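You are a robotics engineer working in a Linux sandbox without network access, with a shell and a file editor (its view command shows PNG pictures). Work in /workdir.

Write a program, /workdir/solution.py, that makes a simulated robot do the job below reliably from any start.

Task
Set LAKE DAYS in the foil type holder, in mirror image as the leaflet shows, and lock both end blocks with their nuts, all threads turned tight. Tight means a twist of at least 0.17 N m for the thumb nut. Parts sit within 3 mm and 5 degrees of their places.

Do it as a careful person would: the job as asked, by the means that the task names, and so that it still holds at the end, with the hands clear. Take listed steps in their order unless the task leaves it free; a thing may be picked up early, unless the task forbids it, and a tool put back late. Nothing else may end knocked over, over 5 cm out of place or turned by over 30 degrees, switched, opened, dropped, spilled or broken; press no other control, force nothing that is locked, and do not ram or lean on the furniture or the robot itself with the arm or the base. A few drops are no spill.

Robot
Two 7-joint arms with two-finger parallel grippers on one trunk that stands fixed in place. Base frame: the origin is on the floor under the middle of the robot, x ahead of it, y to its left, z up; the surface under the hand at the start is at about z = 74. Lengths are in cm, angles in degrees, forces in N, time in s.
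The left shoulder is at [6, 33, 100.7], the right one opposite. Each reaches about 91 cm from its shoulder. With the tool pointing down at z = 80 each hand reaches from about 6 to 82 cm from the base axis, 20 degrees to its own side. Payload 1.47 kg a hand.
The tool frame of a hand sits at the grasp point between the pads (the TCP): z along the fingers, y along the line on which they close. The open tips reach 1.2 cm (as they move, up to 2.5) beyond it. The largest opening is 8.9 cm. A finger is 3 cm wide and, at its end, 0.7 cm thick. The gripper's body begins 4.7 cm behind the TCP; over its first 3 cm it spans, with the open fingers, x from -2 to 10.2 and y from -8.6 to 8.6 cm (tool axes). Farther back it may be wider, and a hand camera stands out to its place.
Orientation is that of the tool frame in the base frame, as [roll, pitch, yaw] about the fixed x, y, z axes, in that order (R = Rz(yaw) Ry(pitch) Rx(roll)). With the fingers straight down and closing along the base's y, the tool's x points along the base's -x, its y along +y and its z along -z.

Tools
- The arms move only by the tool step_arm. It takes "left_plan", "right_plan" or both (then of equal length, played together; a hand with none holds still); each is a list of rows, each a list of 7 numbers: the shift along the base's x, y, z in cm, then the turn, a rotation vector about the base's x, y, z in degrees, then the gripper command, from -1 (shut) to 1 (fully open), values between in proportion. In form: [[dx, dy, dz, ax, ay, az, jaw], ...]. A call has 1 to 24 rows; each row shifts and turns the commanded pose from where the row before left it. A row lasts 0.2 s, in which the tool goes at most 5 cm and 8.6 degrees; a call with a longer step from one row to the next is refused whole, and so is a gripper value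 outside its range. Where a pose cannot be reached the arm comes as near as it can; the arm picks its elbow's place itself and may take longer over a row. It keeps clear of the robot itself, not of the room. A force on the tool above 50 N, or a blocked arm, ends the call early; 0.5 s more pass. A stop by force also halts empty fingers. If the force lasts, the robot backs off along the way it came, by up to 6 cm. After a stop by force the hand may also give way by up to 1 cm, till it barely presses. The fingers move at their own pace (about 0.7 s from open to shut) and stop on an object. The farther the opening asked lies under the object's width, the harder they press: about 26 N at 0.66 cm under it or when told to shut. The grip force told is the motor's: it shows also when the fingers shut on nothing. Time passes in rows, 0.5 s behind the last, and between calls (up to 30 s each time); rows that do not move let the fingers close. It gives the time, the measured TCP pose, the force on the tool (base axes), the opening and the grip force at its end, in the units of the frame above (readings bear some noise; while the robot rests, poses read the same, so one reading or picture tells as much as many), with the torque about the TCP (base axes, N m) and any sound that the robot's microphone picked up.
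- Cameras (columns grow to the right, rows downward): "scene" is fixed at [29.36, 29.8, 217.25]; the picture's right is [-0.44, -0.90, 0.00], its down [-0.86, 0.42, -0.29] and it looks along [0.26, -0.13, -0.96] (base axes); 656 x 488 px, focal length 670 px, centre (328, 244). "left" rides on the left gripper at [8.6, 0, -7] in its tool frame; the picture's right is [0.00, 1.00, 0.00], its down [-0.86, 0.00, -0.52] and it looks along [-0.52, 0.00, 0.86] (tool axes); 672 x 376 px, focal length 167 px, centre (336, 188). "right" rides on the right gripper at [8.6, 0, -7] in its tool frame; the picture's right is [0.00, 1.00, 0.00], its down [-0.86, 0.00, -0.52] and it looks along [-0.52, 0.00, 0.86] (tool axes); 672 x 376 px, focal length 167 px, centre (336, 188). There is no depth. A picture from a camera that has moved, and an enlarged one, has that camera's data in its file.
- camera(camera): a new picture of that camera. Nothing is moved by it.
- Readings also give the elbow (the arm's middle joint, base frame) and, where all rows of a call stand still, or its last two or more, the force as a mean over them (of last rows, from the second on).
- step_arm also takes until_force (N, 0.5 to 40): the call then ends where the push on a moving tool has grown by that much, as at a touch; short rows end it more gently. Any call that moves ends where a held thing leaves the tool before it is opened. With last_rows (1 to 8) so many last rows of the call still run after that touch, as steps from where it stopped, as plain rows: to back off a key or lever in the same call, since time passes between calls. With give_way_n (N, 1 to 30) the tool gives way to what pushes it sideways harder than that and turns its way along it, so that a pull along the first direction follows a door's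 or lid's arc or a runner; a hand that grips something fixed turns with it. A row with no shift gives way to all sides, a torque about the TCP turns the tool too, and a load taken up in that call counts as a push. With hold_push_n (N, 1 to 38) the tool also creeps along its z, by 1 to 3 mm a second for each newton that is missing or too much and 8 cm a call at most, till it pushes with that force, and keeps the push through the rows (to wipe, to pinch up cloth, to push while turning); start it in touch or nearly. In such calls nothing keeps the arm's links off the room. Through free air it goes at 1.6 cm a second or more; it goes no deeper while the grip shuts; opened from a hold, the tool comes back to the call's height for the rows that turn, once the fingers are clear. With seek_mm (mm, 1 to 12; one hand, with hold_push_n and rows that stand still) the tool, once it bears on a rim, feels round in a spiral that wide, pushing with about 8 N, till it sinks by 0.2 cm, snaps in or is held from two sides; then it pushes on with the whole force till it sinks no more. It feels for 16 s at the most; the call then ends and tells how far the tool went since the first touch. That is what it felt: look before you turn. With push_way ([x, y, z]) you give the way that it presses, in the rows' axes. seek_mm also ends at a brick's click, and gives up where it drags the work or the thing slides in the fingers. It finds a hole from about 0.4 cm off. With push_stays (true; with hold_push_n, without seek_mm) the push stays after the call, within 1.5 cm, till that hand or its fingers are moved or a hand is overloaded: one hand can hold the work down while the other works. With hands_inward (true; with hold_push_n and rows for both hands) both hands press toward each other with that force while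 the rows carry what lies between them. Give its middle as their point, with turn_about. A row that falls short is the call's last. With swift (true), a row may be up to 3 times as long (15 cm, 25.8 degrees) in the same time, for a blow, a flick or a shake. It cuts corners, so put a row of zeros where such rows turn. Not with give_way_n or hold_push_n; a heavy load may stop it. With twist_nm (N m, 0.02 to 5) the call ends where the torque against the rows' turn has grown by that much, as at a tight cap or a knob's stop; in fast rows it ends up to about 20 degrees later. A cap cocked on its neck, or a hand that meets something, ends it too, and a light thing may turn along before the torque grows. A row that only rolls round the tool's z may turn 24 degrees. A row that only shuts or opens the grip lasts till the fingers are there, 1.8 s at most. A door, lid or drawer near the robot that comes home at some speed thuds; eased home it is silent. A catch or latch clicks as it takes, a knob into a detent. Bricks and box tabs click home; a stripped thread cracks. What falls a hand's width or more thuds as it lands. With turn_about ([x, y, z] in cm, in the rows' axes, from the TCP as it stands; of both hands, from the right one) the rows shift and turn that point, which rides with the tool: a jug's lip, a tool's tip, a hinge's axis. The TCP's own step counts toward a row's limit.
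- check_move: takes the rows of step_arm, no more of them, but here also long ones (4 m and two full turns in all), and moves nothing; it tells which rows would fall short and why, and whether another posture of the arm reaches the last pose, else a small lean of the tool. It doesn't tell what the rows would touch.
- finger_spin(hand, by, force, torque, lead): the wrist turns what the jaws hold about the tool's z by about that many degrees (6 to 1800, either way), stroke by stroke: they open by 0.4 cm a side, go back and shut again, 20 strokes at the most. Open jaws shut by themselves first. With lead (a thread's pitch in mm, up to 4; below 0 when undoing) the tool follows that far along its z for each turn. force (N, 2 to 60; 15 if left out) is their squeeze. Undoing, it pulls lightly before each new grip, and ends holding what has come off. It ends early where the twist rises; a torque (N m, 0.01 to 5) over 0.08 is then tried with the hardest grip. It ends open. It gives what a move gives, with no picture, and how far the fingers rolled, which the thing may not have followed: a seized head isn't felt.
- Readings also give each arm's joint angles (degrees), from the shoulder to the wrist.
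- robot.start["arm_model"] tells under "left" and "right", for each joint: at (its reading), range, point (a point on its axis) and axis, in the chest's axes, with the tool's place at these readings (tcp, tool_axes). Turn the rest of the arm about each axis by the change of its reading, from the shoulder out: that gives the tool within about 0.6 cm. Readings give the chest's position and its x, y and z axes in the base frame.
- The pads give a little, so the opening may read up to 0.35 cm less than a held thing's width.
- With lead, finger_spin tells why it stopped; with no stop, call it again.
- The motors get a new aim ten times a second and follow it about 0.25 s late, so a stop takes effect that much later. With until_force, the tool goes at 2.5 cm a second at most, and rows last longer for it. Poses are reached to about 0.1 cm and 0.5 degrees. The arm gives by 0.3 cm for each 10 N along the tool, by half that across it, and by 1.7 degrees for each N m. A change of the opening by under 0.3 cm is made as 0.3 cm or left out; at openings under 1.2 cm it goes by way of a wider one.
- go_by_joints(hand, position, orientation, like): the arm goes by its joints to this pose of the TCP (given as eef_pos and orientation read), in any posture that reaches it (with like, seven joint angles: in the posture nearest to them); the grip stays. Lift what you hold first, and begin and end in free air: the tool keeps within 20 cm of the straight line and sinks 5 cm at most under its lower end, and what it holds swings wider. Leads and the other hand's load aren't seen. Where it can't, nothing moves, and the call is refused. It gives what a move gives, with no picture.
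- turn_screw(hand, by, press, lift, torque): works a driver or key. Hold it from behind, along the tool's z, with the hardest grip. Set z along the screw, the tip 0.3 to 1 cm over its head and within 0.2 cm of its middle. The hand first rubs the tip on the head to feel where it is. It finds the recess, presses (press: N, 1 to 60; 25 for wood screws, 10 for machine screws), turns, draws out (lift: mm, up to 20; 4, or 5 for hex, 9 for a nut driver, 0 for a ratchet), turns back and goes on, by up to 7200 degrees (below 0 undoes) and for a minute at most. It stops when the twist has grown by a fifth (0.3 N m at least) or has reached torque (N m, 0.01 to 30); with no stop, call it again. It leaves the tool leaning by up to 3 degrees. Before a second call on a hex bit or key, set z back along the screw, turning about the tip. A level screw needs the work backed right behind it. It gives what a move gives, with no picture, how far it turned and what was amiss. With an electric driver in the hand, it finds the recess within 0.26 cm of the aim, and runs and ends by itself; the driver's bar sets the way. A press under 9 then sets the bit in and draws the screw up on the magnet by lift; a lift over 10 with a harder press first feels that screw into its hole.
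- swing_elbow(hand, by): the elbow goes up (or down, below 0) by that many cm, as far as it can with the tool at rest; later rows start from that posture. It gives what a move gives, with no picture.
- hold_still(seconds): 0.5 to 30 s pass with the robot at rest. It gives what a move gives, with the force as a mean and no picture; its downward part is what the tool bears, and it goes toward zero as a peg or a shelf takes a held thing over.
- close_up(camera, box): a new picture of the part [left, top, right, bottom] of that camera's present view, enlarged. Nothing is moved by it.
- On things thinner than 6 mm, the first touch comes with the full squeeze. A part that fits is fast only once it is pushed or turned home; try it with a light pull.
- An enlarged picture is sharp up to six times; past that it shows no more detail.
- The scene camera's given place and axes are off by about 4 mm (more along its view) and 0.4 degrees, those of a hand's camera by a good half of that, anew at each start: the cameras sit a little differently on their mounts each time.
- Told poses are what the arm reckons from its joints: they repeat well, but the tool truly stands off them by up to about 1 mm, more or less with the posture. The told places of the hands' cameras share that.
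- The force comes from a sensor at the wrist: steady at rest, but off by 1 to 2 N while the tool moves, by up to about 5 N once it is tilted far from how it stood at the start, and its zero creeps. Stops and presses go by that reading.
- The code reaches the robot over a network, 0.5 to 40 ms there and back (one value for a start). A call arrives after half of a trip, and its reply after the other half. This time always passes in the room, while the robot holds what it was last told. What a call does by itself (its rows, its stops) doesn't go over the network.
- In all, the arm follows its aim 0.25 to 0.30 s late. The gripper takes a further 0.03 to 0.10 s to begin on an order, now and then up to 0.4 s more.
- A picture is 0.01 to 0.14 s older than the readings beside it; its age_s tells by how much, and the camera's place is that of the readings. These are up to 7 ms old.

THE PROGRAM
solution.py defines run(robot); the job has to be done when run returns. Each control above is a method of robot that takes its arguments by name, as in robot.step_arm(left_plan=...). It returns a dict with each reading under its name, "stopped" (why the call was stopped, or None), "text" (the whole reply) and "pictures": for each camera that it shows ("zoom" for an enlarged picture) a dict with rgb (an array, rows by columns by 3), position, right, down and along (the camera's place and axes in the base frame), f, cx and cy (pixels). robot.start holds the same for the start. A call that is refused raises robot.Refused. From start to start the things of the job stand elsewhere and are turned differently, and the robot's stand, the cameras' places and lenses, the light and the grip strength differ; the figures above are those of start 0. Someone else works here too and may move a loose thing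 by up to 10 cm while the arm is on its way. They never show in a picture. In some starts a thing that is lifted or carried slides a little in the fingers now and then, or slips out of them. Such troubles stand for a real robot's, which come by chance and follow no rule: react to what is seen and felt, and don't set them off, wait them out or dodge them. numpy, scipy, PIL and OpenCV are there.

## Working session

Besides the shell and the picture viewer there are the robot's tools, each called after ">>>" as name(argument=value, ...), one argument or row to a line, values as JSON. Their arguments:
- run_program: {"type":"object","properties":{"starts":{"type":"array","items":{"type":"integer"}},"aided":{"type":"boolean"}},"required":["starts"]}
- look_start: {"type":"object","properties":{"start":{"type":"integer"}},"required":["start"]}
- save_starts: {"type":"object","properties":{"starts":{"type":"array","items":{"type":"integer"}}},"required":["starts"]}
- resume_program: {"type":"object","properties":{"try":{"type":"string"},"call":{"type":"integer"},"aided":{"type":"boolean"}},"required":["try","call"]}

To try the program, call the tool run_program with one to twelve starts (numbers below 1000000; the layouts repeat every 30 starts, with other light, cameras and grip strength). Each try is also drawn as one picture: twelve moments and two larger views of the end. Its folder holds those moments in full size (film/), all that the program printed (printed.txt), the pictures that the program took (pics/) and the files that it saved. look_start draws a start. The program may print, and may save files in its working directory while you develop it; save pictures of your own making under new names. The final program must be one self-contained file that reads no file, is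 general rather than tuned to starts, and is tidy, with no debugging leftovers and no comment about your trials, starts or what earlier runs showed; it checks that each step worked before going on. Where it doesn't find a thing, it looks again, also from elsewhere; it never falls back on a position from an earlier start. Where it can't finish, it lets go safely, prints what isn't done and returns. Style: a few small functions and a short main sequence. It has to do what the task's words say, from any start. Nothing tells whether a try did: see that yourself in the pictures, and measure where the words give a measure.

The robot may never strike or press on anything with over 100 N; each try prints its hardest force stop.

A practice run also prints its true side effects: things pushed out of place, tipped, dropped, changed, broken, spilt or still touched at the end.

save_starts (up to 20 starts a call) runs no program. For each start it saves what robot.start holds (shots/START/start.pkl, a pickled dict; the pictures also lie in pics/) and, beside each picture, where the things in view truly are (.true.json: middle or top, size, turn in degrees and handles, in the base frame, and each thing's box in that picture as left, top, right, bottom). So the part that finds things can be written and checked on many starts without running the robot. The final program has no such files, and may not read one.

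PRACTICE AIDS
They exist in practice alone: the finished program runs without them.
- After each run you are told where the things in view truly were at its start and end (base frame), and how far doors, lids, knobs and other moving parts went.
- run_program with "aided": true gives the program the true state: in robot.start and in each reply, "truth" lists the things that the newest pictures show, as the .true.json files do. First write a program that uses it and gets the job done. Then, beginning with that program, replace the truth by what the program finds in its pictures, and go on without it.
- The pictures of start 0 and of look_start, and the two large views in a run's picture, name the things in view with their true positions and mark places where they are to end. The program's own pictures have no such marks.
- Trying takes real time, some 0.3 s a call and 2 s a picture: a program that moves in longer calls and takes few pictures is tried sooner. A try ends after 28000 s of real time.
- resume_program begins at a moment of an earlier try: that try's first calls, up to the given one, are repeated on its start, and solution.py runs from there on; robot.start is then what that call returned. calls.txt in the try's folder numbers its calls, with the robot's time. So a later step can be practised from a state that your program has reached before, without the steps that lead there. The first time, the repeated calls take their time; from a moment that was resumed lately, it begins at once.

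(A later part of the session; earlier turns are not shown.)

```bash
cd /workdir && ls . src tmp runs && wc -l src/*.py
```

```text
.:
ba.py
core.py
dat.py
lib0.py
mk.sh
pics
rect.py
runs
shots
solution.py
src
start0
t1.py
t2.py
t3.py
tab.py
tmp
tools.py

runs:
003_start0
004_start1
005_start1
006_start1
007_start1
008_start1
009_start8
010_start10
010_start2
011_start11
011_start15
011_start17
011_start18
011_start19
011_start22
011_start23
011_start27
011_start3
011_start8

src:
a_base.py
b_arm.py
c_cam.py
d_holder.py
e_blobs.py
f_shapes.py

tmp:
ba.pkl
glyphs.pkl
m.png
m1.png
main_data.py
o0
o1
t_blob.py
t_fing.py
t_g1.py
t_g2.py
t_g3.py
t_holder.py
t_id1.py
t_id2.py
t_nutv.py
t_post.py
t_post2.py
  198 src/a_base.py
  172 src/b_arm.py
  250 src/c_cam.py
  124 src/d_holder.py
   52 src/e_blobs.py
  183 src/f_shapes.py
  979 total
```

```bash
cd /workdir && cat src/a_base.py src/b_arm.py
```

```text
"""Set LAKE DAYS in the foil type holder and lock both end blocks with their nuts.

Lengths are in cm and angles in degrees; poses are 4x4 matrices in the robot's base frame.
The holder's frame has its origin in the middle of the plate's top, x along the row to the
robot's right, y toward the handle and z up. A type that is set has the same axes.
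"""
from copy import copy
from dataclasses import dataclass
from functools import lru_cache
from itertools import product

import cv2
import numpy as np
from scipy.spatial.transform import Rotation

# ---------------------------------------------------------------- the things of the job

WIDTHS = {'L': 1.6, 'A': 2.25, 'K': 2.05, 'E': 1.75, 'D': 2.15, 'Y': 2.35, 'S': 1.85, 'N': 2.45, 'R': 1.95, 'F': 1.5}
SIZES = {**{letter: (width, 2.4, 2.4) for letter, width in WIDTHS.items()},
         'space': (1.2, 2.4, 2.0), 'block': (5.0, 2.4, 1.0), 'nut': (2.4, 2.4, 1.3), 'unknown': (2.8, 2.8, 2.8)}
# The raised, mirrored letters as seen on the types' faces: polygons in tenths of a millimetre.
GLYPHS = {
    'L': '21,96 21,-57 -66,-57 -66,-96 66,-96 66,96',
    'A': '-14,96 -99,-96 -56,-96 -33,-44 33,-44 56,-96 99,-96 14,96 | 0,31 16,-6 -16,-6',
    'K': '-68,96 16,5 -88,-96 -31,-96 48,-19 48,-96 89,-96 89,96 48,96 48,27 -15,96',
    'E': '-70,96 -70,58 23,58 23,20 -67,20 -67,-18 23,-18 23,-58 -74,-58 -74,-96 73,-96 73,96',
    'D': '12,96 -35,87 -68,65 -87,34 -94,0 -86,-35 -65,-66 -32,-88 11,-96 93,-96 93,96 | '
         '18,58 50,58 50,-58 16,-58 -18,-51 -37,-36 -47,-17 -50,0 -46,22 -34,41 -13,53',
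    'Y': '-104,96 -22,2 -22,-96 22,-96 22,2 104,96 49,96 0,40 -49,96',
    'S': '-22,96 -69,82 -69,33 -35,52 -13,59 10,58 20,54 26,48 14,33 -59,-3 -79,-41 -73,-63 -57,-81 -31,-92 2,-97 '
         '39,-93 77,-78 77,-23 42,-49 17,-59 -12,-58 -27,-48 -13,-29 60,8 79,41 72,65 55,82 25,94',
    'N': '-108,96 -108,-96 -70,-96 61,28 61,-96 108,-96 108,96 70,96 -61,-28 -61,96',
    'R': '4,96 -23,81 -37,63 -42,36 -35,11 -19,-5 -84,-96 -33,-96 7,-38 24,-22 40,-18 40,-96 82,-96 82,96 | '
         '40,60 40,18 17,20 6,26 1,38 5,52 17,58',
    'F': '-61,96 -61,58 15,58 15,24 -60,24 -60,-14 15,-14 15,-96 61,-96 61,96',
}
GLYPH_TOP, TYPE_FACE = 1.2, 1.05
ROW = ['L', 'A', 'K', 'E', 'space', 'D', 'A', 'Y', 'S']
PLATE = (14.12, 3.46)
STUD_X, STUD_TOP = 12.47, 2.1
HOLE_X = 1.05
TABLE_Z, MAT_Z, TRAY_Z = -2.8, -1.6, -1.2
NOMINAL_TABLE_Z = 74.0
# Boxes in the holder's frame, as x0, x1, y0, y1, top; later ones lie on earlier ones.
TABLE = (-59.5, 59.5, -38.5, 41.5, TABLE_Z)
MAT = (-43.0, 43.0, -11.2, 41.5, MAT_Z)
TRAYS = [(-37.6, -17.6, -8.7, 6.3, -0.8), (17.6, 37.6, -8.7, 6.3, -0.8)]
TRAY_FLOORS = [(x0 + .5, x1 - .5, y0 + .5, y1 - .5, TRAY_Z) for x0, x1, y0, y1, _ in TRAYS]
HOLDER = [(-14.15, 14.15, -3.5, 3.5, 0.0), (-9.9, 9.9, 1.25, 2.05, 0.8), (-9.9, 9.9, -2.05, -1.25, 0.8),
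          (-0.35, 0.35, 3.5, 6.0, -0.3), (-1.1, 1.1, 5.8, 14.0, 0.5)]
STUDS = [(x - .3, x + .3, -.3, .3, STUD_TOP) for x in (-STUD_X, STUD_X)]
LEAFLET_HALF_WIDTH, LEAFLET_FOOT, LEAFLET_SLOPE = 21.5, 23.0, 1.6

# ---------------------------------------------------------------- geometry

UP = np.array([0.0, 0.0, 1.0])


class Trouble(Exception):
    """A step could not be done."""


def frame(rotation=np.eye(3), origin=(0, 0, 0)):
    rotation, origin = np.asarray(rotation, float), np.asarray(origin, float)
    pose = np.zeros(np.broadcast_shapes(rotation.shape[:-2], origin.shape[:-1]) + (4, 4))
    pose[..., :3, :3], pose[..., :3, 3], pose[..., 3, 3] = rotation, origin, 1
    return pose


def shift(x=0.0, y=0.0, z=0.0):
    return frame(origin=np.stack(np.broadcast_arrays(x, y, z), -1))


def spin(rotvec):
    rotvec = np.asarray(rotvec, float)
    matrices = Rotation.from_rotvec(rotvec.reshape(-1, 3), degrees=True).as_matrix()
    return frame(matrices.reshape(rotvec.shape[:-1] + (3, 3)))


def turn(axis, degrees):
    return spin(np.multiply.outer(degrees, np.eye(3)['xyz'.index(axis)]))


def moved(pose, by):
    return frame(origin=by) @ pose


def apply(pose, points):
    return points @ np.swapaxes(pose[..., :3, :3], -1, -2) + pose[..., None, :3, 3]


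def inv(pose):
    return np.linalg.inv(pose)


def unit(vectors):
    return vectors / np.maximum(np.linalg.norm(vectors, axis=-1, keepdims=True), 1e-9)


def dot(a, b):
    return (a * b).sum(-1)


def rotvec_between(a, b):
    """The turn from pose a to pose b, about the base's axes."""
    return Rotation.from_matrix(b[..., :3, :3] @ np.swapaxes(a[..., :3, :3], -1, -2)).as_rotvec(degrees=True)


def angle_between(a, b):
    trace = (a[..., :3, :3] * b[..., :3, :3]).sum((-1, -2))
    return np.degrees(np.arccos(np.clip((trace - 1) / 2, -1, 1)))


def distance(a, b):
    return np.linalg.norm(a[..., :3, 3] - b[..., :3, 3], axis=-1)


def tipped_to(direction):
    """The shortest turn that takes the vertical to this direction."""
    axis = np.cross(UP, direction)
    return spin(unit(axis) * np.degrees(np.arctan2(np.linalg.norm(axis, axis=-1), direction[..., 2]))[..., None])


def heading(pose):
    """The pose's turn about its own z, once that axis is set upright."""
    level = inv(tipped_to(pose[:3, 2])) @ pose
    return np.degrees(np.arctan2(level[1, 0], level[0, 0]))


def grid(*axes):
    return np.stack(np.meshgrid(*axes, indexing='ij'), -1).reshape(-1, len(axes))


def steps(limit, step):
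    """Evenly spaced values from -limit to limit, with zero among them."""
    count = int(round(limit / step))
    return np.arange(-count, count + 1) * step


def corners(size):
    return grid(*[(-s / 2, s / 2) for s in size])


@dataclass(eq=False)
class Piece:
    kind: str
    pose: np.ndarray
    score: float = 0.0
    is_set: bool = False

    @property
    def place(self):
        return self.pose[:3, 3]


class Bench:
    """The holder's pose, the furniture round it and the pieces known so far."""
    CELL, LOW, SHAPE = 0.1, np.array([-75.0, -60.0]), (1200, 1500)

    def __init__(self, holder):
        self.holder = holder
        self.pieces = []
        self.furniture = np.full(self.SHAPE, -30.0, np.float32)
        for x0, x1, y0, y1, top in [TABLE, MAT] + TRAYS + TRAY_FLOORS + HOLDER + STUDS:
            (c0, r0), (c1, r1) = self.cells(np.array([[x0, y0], [x1, y1]]))
            self.furniture[r0:r1 + 1, c0:c1 + 1] = top
        x, y = (np.arange(n) * self.CELL + low for n, low in zip(self.SHAPE[::-1], self.LOW))
        leaflet = np.minimum(MAT_Z + (y - LEAFLET_FOOT) * LEAFLET_SLOPE, 26.0)
        self.furniture[np.ix_(y > LEAFLET_FOOT, abs(x) < LEAFLET_HALF_WIDTH)] = leaflet[y > LEAFLET_FOOT, None]
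        self.furniture[y > TABLE[3]] = 30.0

    def cells(self, local):
        cells = np.rint((local[..., :2] - self.LOW) / self.CELL).astype(np.int32)
        return np.clip(cells, 0, np.array(self.SHAPE[::-1], np.int32) - 1)

    def local(self, points):
        return (points - self.holder[:3, 3]) @ self.holder[:3, :3]

    def world(self, points):
        return np.asarray(points, float) @ self.holder[:3, :3].T + self.holder[:3, 3]

    def height(self, points, relief=None):
        """The height of the surface under or over these points."""
        cells = self.cells(self.local(points))
        return (self.furniture if relief is None else relief)[cells[..., 1], cells[..., 0]] + self.holder[2, 3]

    def relief(self, without=None, margin=0.15):
        """A height map of the furniture and the pieces, widened by the margin."""
        relief = self.furniture.copy()
        for piece in self.pieces:
            if piece is not without:
                points = self.local(apply(piece.pose, corners(SIZES[piece.kind])))
                patch = cv2.fillConvexPoly(np.zeros(self.SHAPE, np.uint8), cv2.convexHull(self.cells(points)), 1) > 0
                relief[patch] = np.maximum(relief[patch], points[:, 2].max())
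        size = 2 * int(round(margin / self.CELL)) + 1
        return cv2.dilate(relief, np.ones((size, size), np.uint8))


# ---------------------------------------------------------------- the arms

FULL_GAP, FINGER_HALF_WIDTH, FINGER_THICKNESS = 8.88, 1.6, 0.685
UPPER_ARM, FOREARM, FOREARM_BEND, WRIST_OFFSET, WRIST_TO_TCP = 29.77, 35.12, 12.75, 7.6, 24.7
MAX_STRETCH = 64.3
TOOL_DOWN = turn('x', 180)


def tip_reach(gap):
    """How far the fingertips stand beyond the TCP at this opening."""
    return float(np.interp(gap, [0, 2.4, 4.0, 5.8, 7.4, FULL_GAP], [2.46, 2.51, 2.41, 2.14, 1.75, 1.25]))


def gripper_boxes(gap):
    """The fingers and the rest of the hand, as pairs of opposite corners in the tool's frame."""
    y, z = gap / 2, tip_reach(gap)
    finger = np.array([[(-FINGER_HALF_WIDTH, y, z - 4.1), (FINGER_HALF_WIDTH, y + FINGER_THICKNESS, z)],
                       [(-1.1, y + FINGER_THICKNESS, z - 4.1), (1.1, y + 1.3, z - 0.85)]])
    linkage = np.array([[(-1.2, y + 0.2, z - 7.2), (1.2, y + 2.8, z - 4.1)],
                        [(-1.0, y + 2.8, z - 9.0), (1.0, y + 5.1, z - 5.8)]])
    body = np.array([[(-2.3, -5.2, -8.0), (2.3, 5.2, -4.6)], [(-3.8, -6.2, -18.0), (3.8, 5.2, -8.0)],
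                     [(-5.5, -2.8, -12.0), (-3.8, 2.8, -8.0)], [(-4.0, -4.0, -30.0), (4.0, 4.0, -18.0)]])
    mirror = np.array([1, -1, 1])
    return np.vstack([finger, finger * mirror]), np.vstack([linkage, linkage * mirror, body])


def box_surface(low, high, spacing):
    low, high = np.minimum(low, high), np.maximum(low, high)
    points = grid(*[np.linspace(a, b, int(np.ceil((b - a) / spacing)) + 1) for a, b in zip(low, high)])
    return points[(np.isclose(points, low) | np.isclose(points, high)).any(1)]


@lru_cache(maxsize=None)
def gripper_points(gap):
    """Points on the fingers, and points on the rest of the hand with its camera."""
    fingers, rest = gripper_boxes(gap)
    camera = np.array([[(7.4, -1.4, -9.8), (10.2, 1.4, -6.5)], [(9.5, -1.4, -9.8), (10.9, 1.4, -8.0)]])
    near = np.vstack([box_surface(*box, 0.55) for box in fingers])
    far = np.vstack([box_surface(*box, 2.0) for box in np.vstack([rest, camera])])
    return near[near[:, 2] > tip_reach(gap) - 3.0], far[(far[:, 2] > -12.1) | (far[:, 2] < -29) | (abs(far[:, 0]) > 3.7)]


def gap_to_jaw(gap):
    return float(np.clip(2 * gap / FULL_GAP - 1, -1, 1))


def line(start, end, step=4.5, angle=8.0):
    """Poses on the straight way from start to end, without the start."""
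    rotvec = rotvec_between(start, end)
    count = max(1, int(np.ceil(max(distance(start, end) / step, np.linalg.norm(rotvec) / angle))))
    part = np.arange(1, count + 1)[:, None] / count
    poses = spin(part * rotvec) @ start
    poses[:, :3, 3] = start[:3, 3] + part * (end[:3, 3] - start[:3, 3])
    return list(poses)


def swing(start, end, extra):
    """Poses from start to end that blend the tool's lean and its roll, rolling by extra more."""
    leans = [rotvec_between(np.eye(4), tipped_to(-pose[:3, 2])) for pose in (start, end)]
    first, last = (heading(pose @ TOOL_DOWN) for pose in (start, end))
    roll = (last - first + 180) % 360 - 180 + extra
    count = int(np.ceil(max(distance(start, end) / 4.2, np.hypot(roll, np.linalg.norm(leans[1] - leans[0])) / 7.5, 1)))
    part = np.linspace(0, 1, count + 1)[:, None]
    poses = spin(leans[0] + part * (leans[1] - leans[0])) @ turn('z', first + part[:, 0] * roll) @ TOOL_DOWN
    poses[:, :3, 3] = start[:3, 3] + part * (end[:3, 3] - start[:3, 3])
    return poses


class Arm:
    """One arm: its commanded pose, its last readings and what it can reach."""

    def __init__(self, robot, side):
        self.robot, self.side = robot, side
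        model = robot.start['arm_model'][side]
        self.shoulder = np.add(robot.start['chest position'], model['point'][0])
        self.roll_sign = np.sign(np.dot(model['axis'][6], model['tool_axes'][2]))
        self.reading = robot.start
        self.aim = self.pose
        self.jaw = 1.0
        self.mount_error = np.eye(4)
        self.holder = None
        self.parked = False

    @property
    def pose(self):
        rotation = Rotation.from_euler('xyz', self.reading[self.side + '_orientation'], degrees=True)
        return frame(rotation.as_matrix(), self.reading[self.side + '_eef_pos'])

    @property
    def gap(self):
        return self.reading[self.side + '_finger_gap']

    @property
    def force(self):
        return np.array(self.reading[self.side + '_ft_force'])

    @property
    def roll(self):
        return self.roll_sign * self.reading[self.side + '_joint angles'][6]

    def play(self, poses, **options):
        """Lead the tool through these poses. Returns why it was stopped, or None."""
        self.parked = False
        for first in range(0, len(poses), 24):
            way = np.array([self.aim] + list(poses[first:first + 24]))
            rows = np.c_[np.diff(way[:, :3, 3], axis=0), rotvec_between(way[:-1], way[1:]), [self.jaw] * (len(way) - 1)]
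            self.reading = self.robot.step_arm(**{self.side + '_plan': rows.tolist()}, **options)
            self.aim = self.pose if self.reading['stopped'] else way[-1]
            if self.reading['stopped']:
                return self.reading['stopped']
        return None

    def set_gap(self, gap):
        self.jaw = gap_to_jaw(gap)
        self.play([self.aim])

    def rest(self, seconds=0.5):
        self.reading = self.robot.hold_still(seconds=seconds)

    def posture(self, poses):
        """With the elbow up: the wrist's place, the stretch, the wrist's bend and the last joint's angle."""
        along = poses[..., :3, 2]
        flange = poses[..., :3, 3] - WRIST_TO_TCP * along
        forearm = unit(flange - self.shoulder)
        for _ in range(4):
            outward = unit(forearm - dot(forearm, along)[..., None] * along)
            wrist = flange - WRIST_OFFSET * outward
            stretch = np.linalg.norm(wrist - self.shoulder, axis=-1)
            ahead = unit(wrist - self.shoulder)
            cosine = (FOREARM ** 2 + stretch ** 2 - UPPER_ARM ** 2) / (2 * FOREARM * stretch)
            droop = (np.arccos(np.clip(cosine, -1, 1)) + np.radians(FOREARM_BEND))[..., None]
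            forearm = np.cos(droop) * ahead - np.sin(droop) * unit(UP - ahead[..., 2:] * ahead)
        bend = np.degrees(np.arccos(np.clip(dot(forearm, along), -1, 1)))
        roll = np.degrees(np.arctan2(dot(np.cross(outward, poses[..., :3, 0]), along), dot(outward, poses[..., :3, 0])))
        return wrist, stretch, bend, roll

    def reaches(self, poses, spare=0.0):
        wrist, stretch, bend, roll = self.posture(poses)
        return ((stretch < MAX_STRETCH - spare) & (stretch > 24) & (bend > 25) & (bend < 150) & (abs(roll) < 160)
                & (wrist[..., 2] > NOMINAL_TABLE_Z + 12))

    def travel(self, bench, goal, gap=None, load=None, first=()):
        """Go through the first poses, then over everything on the bench to the goal, and come to rest."""
        start = first[-1] if len(first) else self.aim
        points = np.vstack(gripper_points(round(self.gap, 1)) + (() if load is None else (load,)))
        relief = np.maximum(bench.relief(margin=1.0), STUD_TOP + 0.3)

        def lifted(way):
            world = apply(way, points)
            return moved(way, np.maximum((bench.height(world, relief) + 1.2 - world[..., 2]).max(-1), 0)[:, None] * UP)

        def cost(way):
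            roll = np.unwrap(self.posture(way)[3], period=360)
            roll += 360 * np.round((self.roll - roll[0]) / 360)
            return len(way) + 10 * np.maximum(abs(roll[1:]) - 172, 0).sum() + np.ptp(way[:, 2, 3])

        ends = lifted(np.array([start, goal]))
        way = min((lifted(swing(*ends, extra)) for extra in (0, 360, -360)), key=cost)
        poses = list(first) + ([way[0]] if distance(start, way[0]) > 0.05 else []) + list(way[1:])
        rows = [pose for a, b in zip([self.aim] + poses, poses) for pose in line(a, b, 4.9, 8.5)]
        rows += line(rows[-1], goal, 2.0) + [goal] * 2
        if gap is not None and not len(first):
            self.jaw = gap_to_jaw(gap)
        stopped = self.play(rows)
        if gap is not None and self.jaw != gap_to_jaw(gap):
            self.set_gap(gap)
        arrived = not stopped and distance(self.pose, goal) < 0.6 and angle_between(self.pose, goal) < 3
        if arrived:
            self.aim = self.pose
        return arrived
```

```bash
cd /workdir && cat src/c_cam.py src/d_holder.py
```

```text
# ---------------------------------------------------------------- pictures

CAMERA_MOUNT = frame(np.array([[0, 1, 0], [-0.8559, 0, -0.5172], [-0.5172, 0, 0.8559]]).T, (8.57, 0, -7.1))
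HAND_F, HAND_SIZE = 167.1, np.array([672, 376])
EDGE_NOISE = 0.06


def hidden_by_box(box, eye, points):
    rays = points - eye
    a, b = ((corner - eye) / np.where(abs(rays) < 1e-6, 1e-6, rays) for corner in box)
    enter, leave = np.minimum(a, b).max(-1), np.maximum(a, b).min(-1)
    return (enter < leave) & (enter > 0) & (enter < 0.99)


def hidden_by_hand(points, gap):
    """Which of these points, given in the tool's frame, the hand hides from its own camera."""
    fingers, rest = gripper_boxes(gap)
    return np.any([hidden_by_box(box, CAMERA_MOUNT[:3, 3], points) for box in np.vstack([fingers, rest[:5]])], axis=0)


def hand_pixels(points):
    """Where points in the tool's frame show in the hand camera's whole picture."""
    local = (points - CAMERA_MOUNT[:3, 3]) @ CAMERA_MOUNT[:3, :3]
    return HAND_F * local[..., :2] / np.maximum(local[..., 2:], 1e-3) + HAND_SIZE / 2


class View:
    """A picture with its camera's pose and, for a hand's camera, the hand's pose and opening."""

    def __init__(self, picture, mount_error=None, gap=None):
        told = frame(np.array([picture['right'], picture['down'], picture['along']]).T, picture['position'])
        self.tool = None if mount_error is None else told @ inv(CAMERA_MOUNT)
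        self.camera = told if mount_error is None else told @ mount_error
        self.gap = gap
        self.blockers = []
        self.f, self.centre = picture['f'], np.array([picture['cx'], picture['cy']]) - 0.5
        self.image = cv2.GaussianBlur(picture['rgb'].astype(np.float32), (0, 0), 0.7)
        self.size = np.array(self.image.shape[1::-1])

    @property
    def eye(self):
        return self.camera[:3, 3]

    def project(self, points):
        local = (points - self.eye) @ self.camera[:3, :3]
        return self.f * local[..., :2] / np.maximum(local[..., 2:], 1e-3) + self.centre

    def pixel_size(self, point):
        return dot(point - self.eye, self.camera[:3, 2]) / self.f

    def frames(self, points):
        pixels = self.project(points)
        return ((pixels > 1) & (pixels < self.size - 2)).all(-1)

    def shows(self, points):
        shown = self.frames(points)
        if self.gap is not None:
            shown[shown] = ~hidden_by_hand((points[shown] - self.tool[:3, 3]) @ self.tool[:3, :3], self.gap)
        for piece in self.blockers:
            to_piece = inv(piece.pose)
            box = corners(SIZES[piece.kind])[[0, -1]]
            shown[shown] = ~hidden_by_box(box, apply(to_piece, self.eye[None]), apply(to_piece, points[shown]))
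        return shown

    def behind(self, pieces):
        """This view, with what these pieces hide left out."""
        view = copy(self)
        view.blockers = list(pieces)
        return view

    def sample(self, pixels, image=None):
        """The picture's values at these pixel places."""
        image = self.image if image is None else image
        flat = pixels.reshape(-1, 2)
        padded = np.zeros((len(flat) // 1024 + 1, 1024, 2), np.float32)
        padded.reshape(-1, 2)[:len(flat)] = np.clip(flat, -1, 4000)
        values = cv2.remap(image, padded, None, cv2.INTER_LINEAR, borderMode=cv2.BORDER_REPLICATE)
        return values.reshape((-1,) + image.shape[2:])[:len(flat)].reshape(pixels.shape[:-1] + image.shape[2:])


def take_tile(arm, middle, zoom):
    """An enlarged picture of the hand camera's view round this pixel."""
    half = HAND_SIZE / zoom / 2
    middle = np.clip(middle, half, HAND_SIZE - half)
    box = [int(round(v)) for v in (*(middle - half), *(middle + half))]
    return View(arm.robot.close_up(camera=arm.side, box=box)['pictures']['zoom'], arm.mount_error, arm.gap)


def take_view(arm, point, radius=3.0):
    """An enlarged picture from where the hand is that takes in this much round the point."""
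    around = apply(inv(arm.pose), point + radius * np.vstack([np.eye(3), -np.eye(3)]) * (1, 1, 0.6))
    low, high = hand_pixels(around).min(0), hand_pixels(around).max(0)
    return take_tile(arm, (low + high) / 2, float(np.clip((HAND_SIZE / (high - low)).min(), 1.5, 6)))


class Outline:
    """Points on a thing's edges, in its own frame.

    Each has the edge's direction, the normals of two faces of which one must be in sight, the normal
    of a face that must be in sight anyway, and the way in which the picture gets brighter, if known.
    """

    def __init__(self, edges, spacing=0.15):
        rows = []
        for start, end, faces, needed, brighter in edges:
            count = max(1, int(round(np.linalg.norm(end - start) / spacing)))
            rows += [(start + (k + 0.5) / count * (end - start), unit(end - start), faces, needed, brighter)
                     for k in range(count)]
        self.points, self.along, self.faces, self.needed, self.brighter = (np.array(column, float) for column in zip(*rows))
        self.signed = self.brighter.any(1)


def edge(start, end, faces=(UP, UP), needed=(0, 0, 0), brighter=(0, 0, 0)):
    return tuple(np.asarray(part, float) for part in (start, end, faces, needed, brighter))


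def placed(edges, pose):
    turned = pose[:3, :3].T
    return [edge(*apply(pose, np.array([start, end])), *(way @ turned for way in ways)) for start, end, *ways in edges]


def edge_probes(view, outline, pose):
    """The outline's points that the view shows: their indices, pixels and normals in the picture."""
    points = apply(pose, outline.points)
    sight = unit(view.eye - points) @ pose[:3, :3]
    facing = (dot(outline.faces, sight[:, None]).max(1) > 0.1) & (dot(outline.needed, sight) >= 0.25 * outline.needed.any(1))
    index = np.flatnonzero(facing)[view.shows(points[facing])]
    pixels = view.project(points[index])
    along, brighter = (view.project(points[index] + 0.01 * way[index] @ pose[:3, :3].T) - pixels
                       for way in (outline.along, outline.brighter))
    normals = unit(along[:, ::-1] * (1, -1))
    return index, pixels, normals * np.where(dot(normals, brighter) < 0, -1, 1)[:, None]


def edge_field(view, blur):
    """Per pixel: the way the picture brightens, and the doubled angle of its colour edge; both saturate."""
    logs = np.log(view.image + 25)
    gx, gy = (cv2.Sobel(logs, cv2.CV_32F, *order, scale=0.25) for order in ((1, 0), (0, 1)))
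    light = np.dstack([gx[..., :2].mean(-1), gy[..., :2].mean(-1)])
    colour = np.dstack([(gx * gx - gy * gy).sum(-1), 2 * (gx * gy).sum(-1)])
    return cv2.GaussianBlur(np.dstack([light / (np.linalg.norm(light, axis=-1, keepdims=True) + 0.2),
                                       colour / ((gx * gx + gy * gy).sum(-1, keepdims=True) + 0.012)]), (0, 0), blur)


def search_edges(views, outlines, starts, offsets, blur):
    """Try each start shifted by each offset against the views' edges. Returns each start's best pose, best first."""
    scores, counts = np.zeros((len(starts), len(offsets))), np.zeros(len(starts))
    for view, outline in zip(views, outlines):
        edges = edge_field(view, max(blur / abs(view.pixel_size(apply(starts[0], outline.points).mean(0))), 0.5))
        for k, start in enumerate(starts):
            index, _, normals = edge_probes(view, outline, start)
            nx, ny = normals.T
            signed = outline.signed[index, None]
            weights = np.c_[normals * signed, np.c_[nx * nx - ny * ny, 2 * nx * ny] * ~signed].astype(np.float32)
            values = view.sample(view.project(apply(start, outline.points[index]) + offsets[:, None]), edges)
            scores[k] += values.reshape(len(offsets), -1) @ weights.ravel()
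            counts[k] += len(index)
    order = np.argsort(-scores.max(1) / np.maximum(counts, 0.7 * counts.max() + 1))
    return moved(np.asarray(starts)[order], offsets[scores.argmax(1)[order]])


def find_edges(view, outline, pose, radius):
    """Search across each shown edge point for the edge in the picture.

    Returns the indices, the places found, the normals and how clear each edge is, from 0 to 1.
    """
    index, pixels, normals = edge_probes(view, outline, pose)
    if not len(index):
        return index, pixels, normals, np.zeros(0)
    reach = np.maximum(radius / view.pixel_size(apply(pose, outline.points[index])), 1.5)
    offsets = steps(min(reach.max(), 40) + 2, 0.5)
    sideways = normals[:, None, None, ::-1] * (1, -1) * np.array([-1.5, 0, 1.5])[:, None]
    strips = pixels[:, None, None] + offsets[:, None, None] * normals[:, None, None] + sideways
    profile = view.sample(strips).mean(2)
    slope, offsets = profile[:, 4:] - profile[:, :-4], offsets[2:-2]
    signed = outline.signed[index, None]
    contrast = np.where(signed, slope[..., :2].mean(-1), np.linalg.norm(slope, axis=-1) / 1.7).clip(0)
    before, peak, after = contrast[:, :-2], contrast[:, 1:-1], contrast[:, 2:]
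    clear = peak / (peak + np.where(signed, 0.2, 0.06) * (profile[:, 3:-3].mean(-1) + 25))
    nearness = offsets[1:-1] / reach[:, None]
    merit = clear * (peak >= before) * (peak > after) * np.exp(-nearness ** 2) * (abs(nearness) <= 1)
    best = (np.arange(len(index)), merit.argmax(1))
    between = 0.25 * (before - after)[best] / np.minimum((before - 2 * peak + after)[best], -1e-6)
    found = offsets[1:-1][best[1]] + between.clip(-0.25, 0.25)
    return index, pixels + found[:, None] * normals, normals, np.where(merit[best] > 0, clear[best], 0)


def track(views, outlines, pose, freedom, radii=(0.3, 0.2, 0.12, 0.07), axes=np.eye(4)):
    """Fit each view's outline to its edges, starting from this pose.

    freedom gives how far the pose may be off: three shifts and three turns along the given axes, 0 where fixed.
    """
    freedom = np.asarray(freedom, float)
    free = freedom > 0
    pivot = frame(axes[:3, :3], pose[:3, 3])

    def posed(values):
        change = np.zeros(6)
        change[free] = values * freedom[free]
        return pivot @ frame(origin=change[:3]) @ spin(change[3:]) @ inv(pivot) @ pose

    def misses(values, matches):
        parts = []
        for view, outline, (index, pixels, normals, _) in zip(views, outlines, matches):
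            points = apply(posed(values), outline.points[index])
            parts.append(dot(view.project(points) - pixels, normals) * view.pixel_size(points))
        return np.concatenate(parts)

    values = np.zeros(free.sum())
    for radius in radii:
        matches = [find_edges(view, outline, posed(values), radius) for view, outline in zip(views, outlines)]
        clear = np.concatenate([match[3] for match in matches]) ** 2
        miss = misses(values, matches)
        slopes = np.array([misses(values + 0.01 * way, matches) - miss for way in np.eye(len(values))]).T / 0.01
        step = np.zeros(len(values))
        for width in radius * np.array([1, 0.6, 0.4, 0.3, 0.3]):
            weight = clear / (1 + ((miss + slopes @ step) / width) ** 2) / EDGE_NOISE ** 2
            step = -np.linalg.solve(slopes.T * weight @ slopes + np.eye(len(values)), slopes.T * weight @ miss + values)
        values = values + step
    return posed(values)


def support(views, outlines, pose, radius=0.06):
    """How clearly the views show their outlines at this pose, from 0 to 1."""
    clear = np.concatenate([find_edges(view, outline, pose, radius)[3] for view, outline in zip(views, outlines)])
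    return clear.sum() / max(len(clear), 20)


def finger_outline(is_open):
    """The silhouette of the fingers' ends, in the frame of their camera's nominal place."""
    outer, tip = (5.135, 1.25) if is_open else (0.6, 2.46)
    lines = [((1.6, outer, tip - 0.6), (1.6, outer, tip - 1.6), (0, 1, 0))]
    lines += 3 * [((1.49, outer - 0.05, tip - 0.19), (1.49, outer - 0.35, tip - 0.19), (0, 0, 1))]
    if is_open:
        lines.append(((0.5, 4.51, tip - 0.07), (-0.5, 4.51, tip - 0.07), (0, -1, 0)))
    edges = [edge(start, end, (-UP, -UP), brighter=outward)
             for side in (1, -1) for start, end, outward in np.array(lines) * (1, side, 1)]
    return Outline(placed(edges, inv(CAMERA_MOUNT)), spacing=0.05)


def fit_mount(views):
    """How a hand's camera sits off its nominal place, from a view of the open and one of the shut fingers."""
    outlines = [finger_outline(True), finger_outline(False)]
    for view in views:
        view.camera, view.gap = np.eye(4), None
    rough = search_edges(views, outlines, [np.eye(4)], grid(*[steps(0.9, 0.1)] * 3), 0.05)[0]
    pose = track(views, outlines, rough, (0.3, 0.3, 0.3, 0.25, 0.25, 0.4), (0.15, 0.1, 0.06))
    return inv(pose), support(views, outlines, pose)


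# ---------------------------------------------------------------- finding the holder

def blueness(colours):
    return (colours[..., 2] - colours[..., 0]) / (colours[..., 2] + colours[..., 0] + 20)


def inside(box, local, margin=0.0):
    x0, x1, y0, y1, _ = box
    x, y = local[..., 0], local[..., 1]
    return (x > x0 - margin) & (x < x1 + margin) & (y > y0 - margin) & (y < y1 + margin)


def locate_holder(views):
    """A first pose of the holder, from the pattern that it and the trays leave on the blue mat, and how well that fits."""
    cell = 0.5
    xs, ys = np.arange(0, 130, cell), steps(100, cell)
    points = grid(xs, ys, [NOMINAL_TABLE_Z + 2.0]).reshape(len(xs), len(ys), 3)
    votes = np.zeros(points.shape[:2], np.float32)
    for view in views:
        shown = view.shows(points) & (unit(view.eye - points)[..., 2] > 0.45)
        votes += shown * np.clip((blueness(view.sample(view.project(points))) - 0.05) / 0.1, -1, 1)
    votes = votes.clip(-1, 1)
    offsets = grid(steps(30, cell), steps(50, cell), [0]).reshape(len(steps(30, cell)), -1, 3)
    best = (-1.0, None)
    for yaw in steps(30, 2.0) - 90:
        local = offsets @ turn('z', yaw)[:3, :3]
        gaps = inside(TRAYS[0], local) | inside(TRAYS[1], local) | inside(HOLDER[0], local) | ~inside(MAT, local)
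        pattern = np.where(gaps, -1, 1) * inside((-47, 47, -17, 13, 0), local)
        fit = cv2.matchTemplate(votes, pattern.astype(np.float32), cv2.TM_CCORR) / abs(pattern).sum()
        i, j = np.unravel_index(fit.argmax(), fit.shape)
        place = points[i, j] - offsets[0, 0]
        best = max(best, (fit[i, j], shift(*place[:2], NOMINAL_TABLE_Z - TABLE_Z) @ turn('z', yaw)), key=lambda b: b[0])
    return best[::-1]


def plate_edges():
    loop = np.array([(1, 1, 0), (-1, 1, 0), (-1, -1, 0), (1, -1, 0)]) * (*PLATE, 0)
    return [edge(start, end, brighter=-unit(start + end)) for start, end in zip(loop, np.roll(loop, -1, 0))]


def fit_holder(views, rough):
    """The holder's pose from the plate's edges in several views, and how clearly they show."""
    outlines = [Outline(plate_edges(), spacing=0.25)] * len(views)
    starts = rough @ turn('z', steps(2, 1.0))
    pose = search_edges(views, outlines, starts, grid(steps(1.5, 0.15), steps(1.5, 0.15), steps(0.9, 0.3)), 0.12)[0]
    pose = track(views, outlines, pose, (0.3, 0.3, 0.3, 0, 0, 1.0))
    return pose, support(views, outlines, pose, 0.1)


# ---------------------------------------------------------------- looking

def tool_turns(leans, headings):
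    """Orientations of the tool: each lean toward eight sides, at each heading."""
    tips = [np.zeros(3)] + [lean * turn('z', side)[:3, 0] for lean in leans if lean for side in range(0, 360, 45)]
    return (spin(tips)[:, None] @ turn('z', headings) @ TOOL_DOWN).reshape(-1, 4, 4)


def toward(azimuth, elevation):
    return (turn('z', azimuth) @ turn('y', -np.asarray(elevation)))[..., :3, 0]


def look_at(arm, bench, point, direction=UP, radius=3.0, leeway=12.0):
    """Bring the camera to about this direction from the point and take a picture. Returns None if it can't."""
    ways = (tipped_to(direction) @ tool_turns((leeway / 2, leeway), [0]) @ TOOL_DOWN)[:, :3, 2]
    ways = ways[ways[:, 2] > 0.4]
    eyes = point + (np.array([1.0, 1.3])[:, None, None] * np.maximum(17.0, 15.0 / ways[:, 2:]) * ways).reshape(-1, 3)
    poses = (shift(*eyes.T)[:, None] @ tool_turns((15, 30), steps(165, 15)) @ shift(*-CAMERA_MOUNT[:3, 3])).reshape(-1, 4, 4)
    poses = poses[arm.reaches(poses, spare=0.5)]
    around = apply(inv(poses), point + corners((radius * 1.3, radius * 1.3, 3.0)))
    pixels = hand_pixels(around)
    poses = poses[((pixels > (110, 4)) & (pixels < (562, 280))).all((1, 2)) & ~hidden_by_hand(around, FULL_GAP).any(1)]
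    sight = apply(poses, CAMERA_MOUNT[None, :3, 3])[:, 0] - point
    off = np.degrees(np.arccos(np.clip(unit(sight) @ direction, -1, 1)))
    lean = np.degrees(np.arccos(np.clip(-poses[:, 2, 2], -1, 1)))
    effort = np.maximum(abs(arm.posture(poses)[3] - arm.roll) / 8, distance(arm.aim, poses) / 4.2)
    cost = effort + 6 * off / leeway + lean / 6 + np.linalg.norm(sight, axis=-1)
    relief, hand = bench.relief(margin=1.0), np.vstack(gripper_points(FULL_GAP))
    tries = 0
    for pose in poses[np.argsort(cost)[:400]]:
        world = apply(pose, hand)
        if (world[:, 2] > bench.height(world, relief) + 1.5).all():
            if arm.travel(bench, pose, FULL_GAP):
                return take_view(arm, point, radius)
            tries += 1
            if tries == 2:
                break
    return None


def calibrate(arm, bench):
    """Find how the hand's camera is mounted, from the fingers' silhouettes against the bare table."""
    side = 1 if arm.side == 'right' else -1
    for x, y in ((30, -17), (45, -15), (20, -20)):
        arm.travel(bench, frame(TOOL_DOWN[:3, :3], bench.world((side * x, y, 7.0))), FULL_GAP)
        views = [take_tile(arm, (336, 225), 3.2)]
        arm.set_gap(0)
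        views.append(take_tile(arm, (336, 215), 5))
        mount_error, clear = fit_mount(views)
        if clear > 0.5:
            arm.mount_error = mount_error
            return
    raise Trouble(f'the {arm.side} camera does not show its fingers')


def survey(arm, bench):
    """Pictures from above of this arm's half of the bench."""
    side = 1 if arm.side == 'right' else -1
    views = []
    for x, y in ((36, -19), (18, -8), (36, 3), (18, 13), (36, 22)):
        poses = shift(*bench.world((side * x, y, 0))) @ turn('y', -np.arange(0, 50, 5)) @ TOOL_DOWN
        poses = poses @ shift(*(-26 * UP - CAMERA_MOUNT[:3, 3]))
        for pose in poses[arm.reaches(poses, spare=1.0)][:1]:
            arm.travel(bench, pose, FULL_GAP)
            views += [take_tile(arm, (column, 109), 2) for column in (168, 504)]
    return views


def park(arm, bench):
    """Take the hand up and aside, out of the other arm's way."""
    if not arm.parked:
        place = arm.shoulder + (28, 17 * np.sign(arm.shoulder[1]), 0)
        arm.parked = arm.travel(bench, frame(TOOL_DOWN[:3, :3], place))
```

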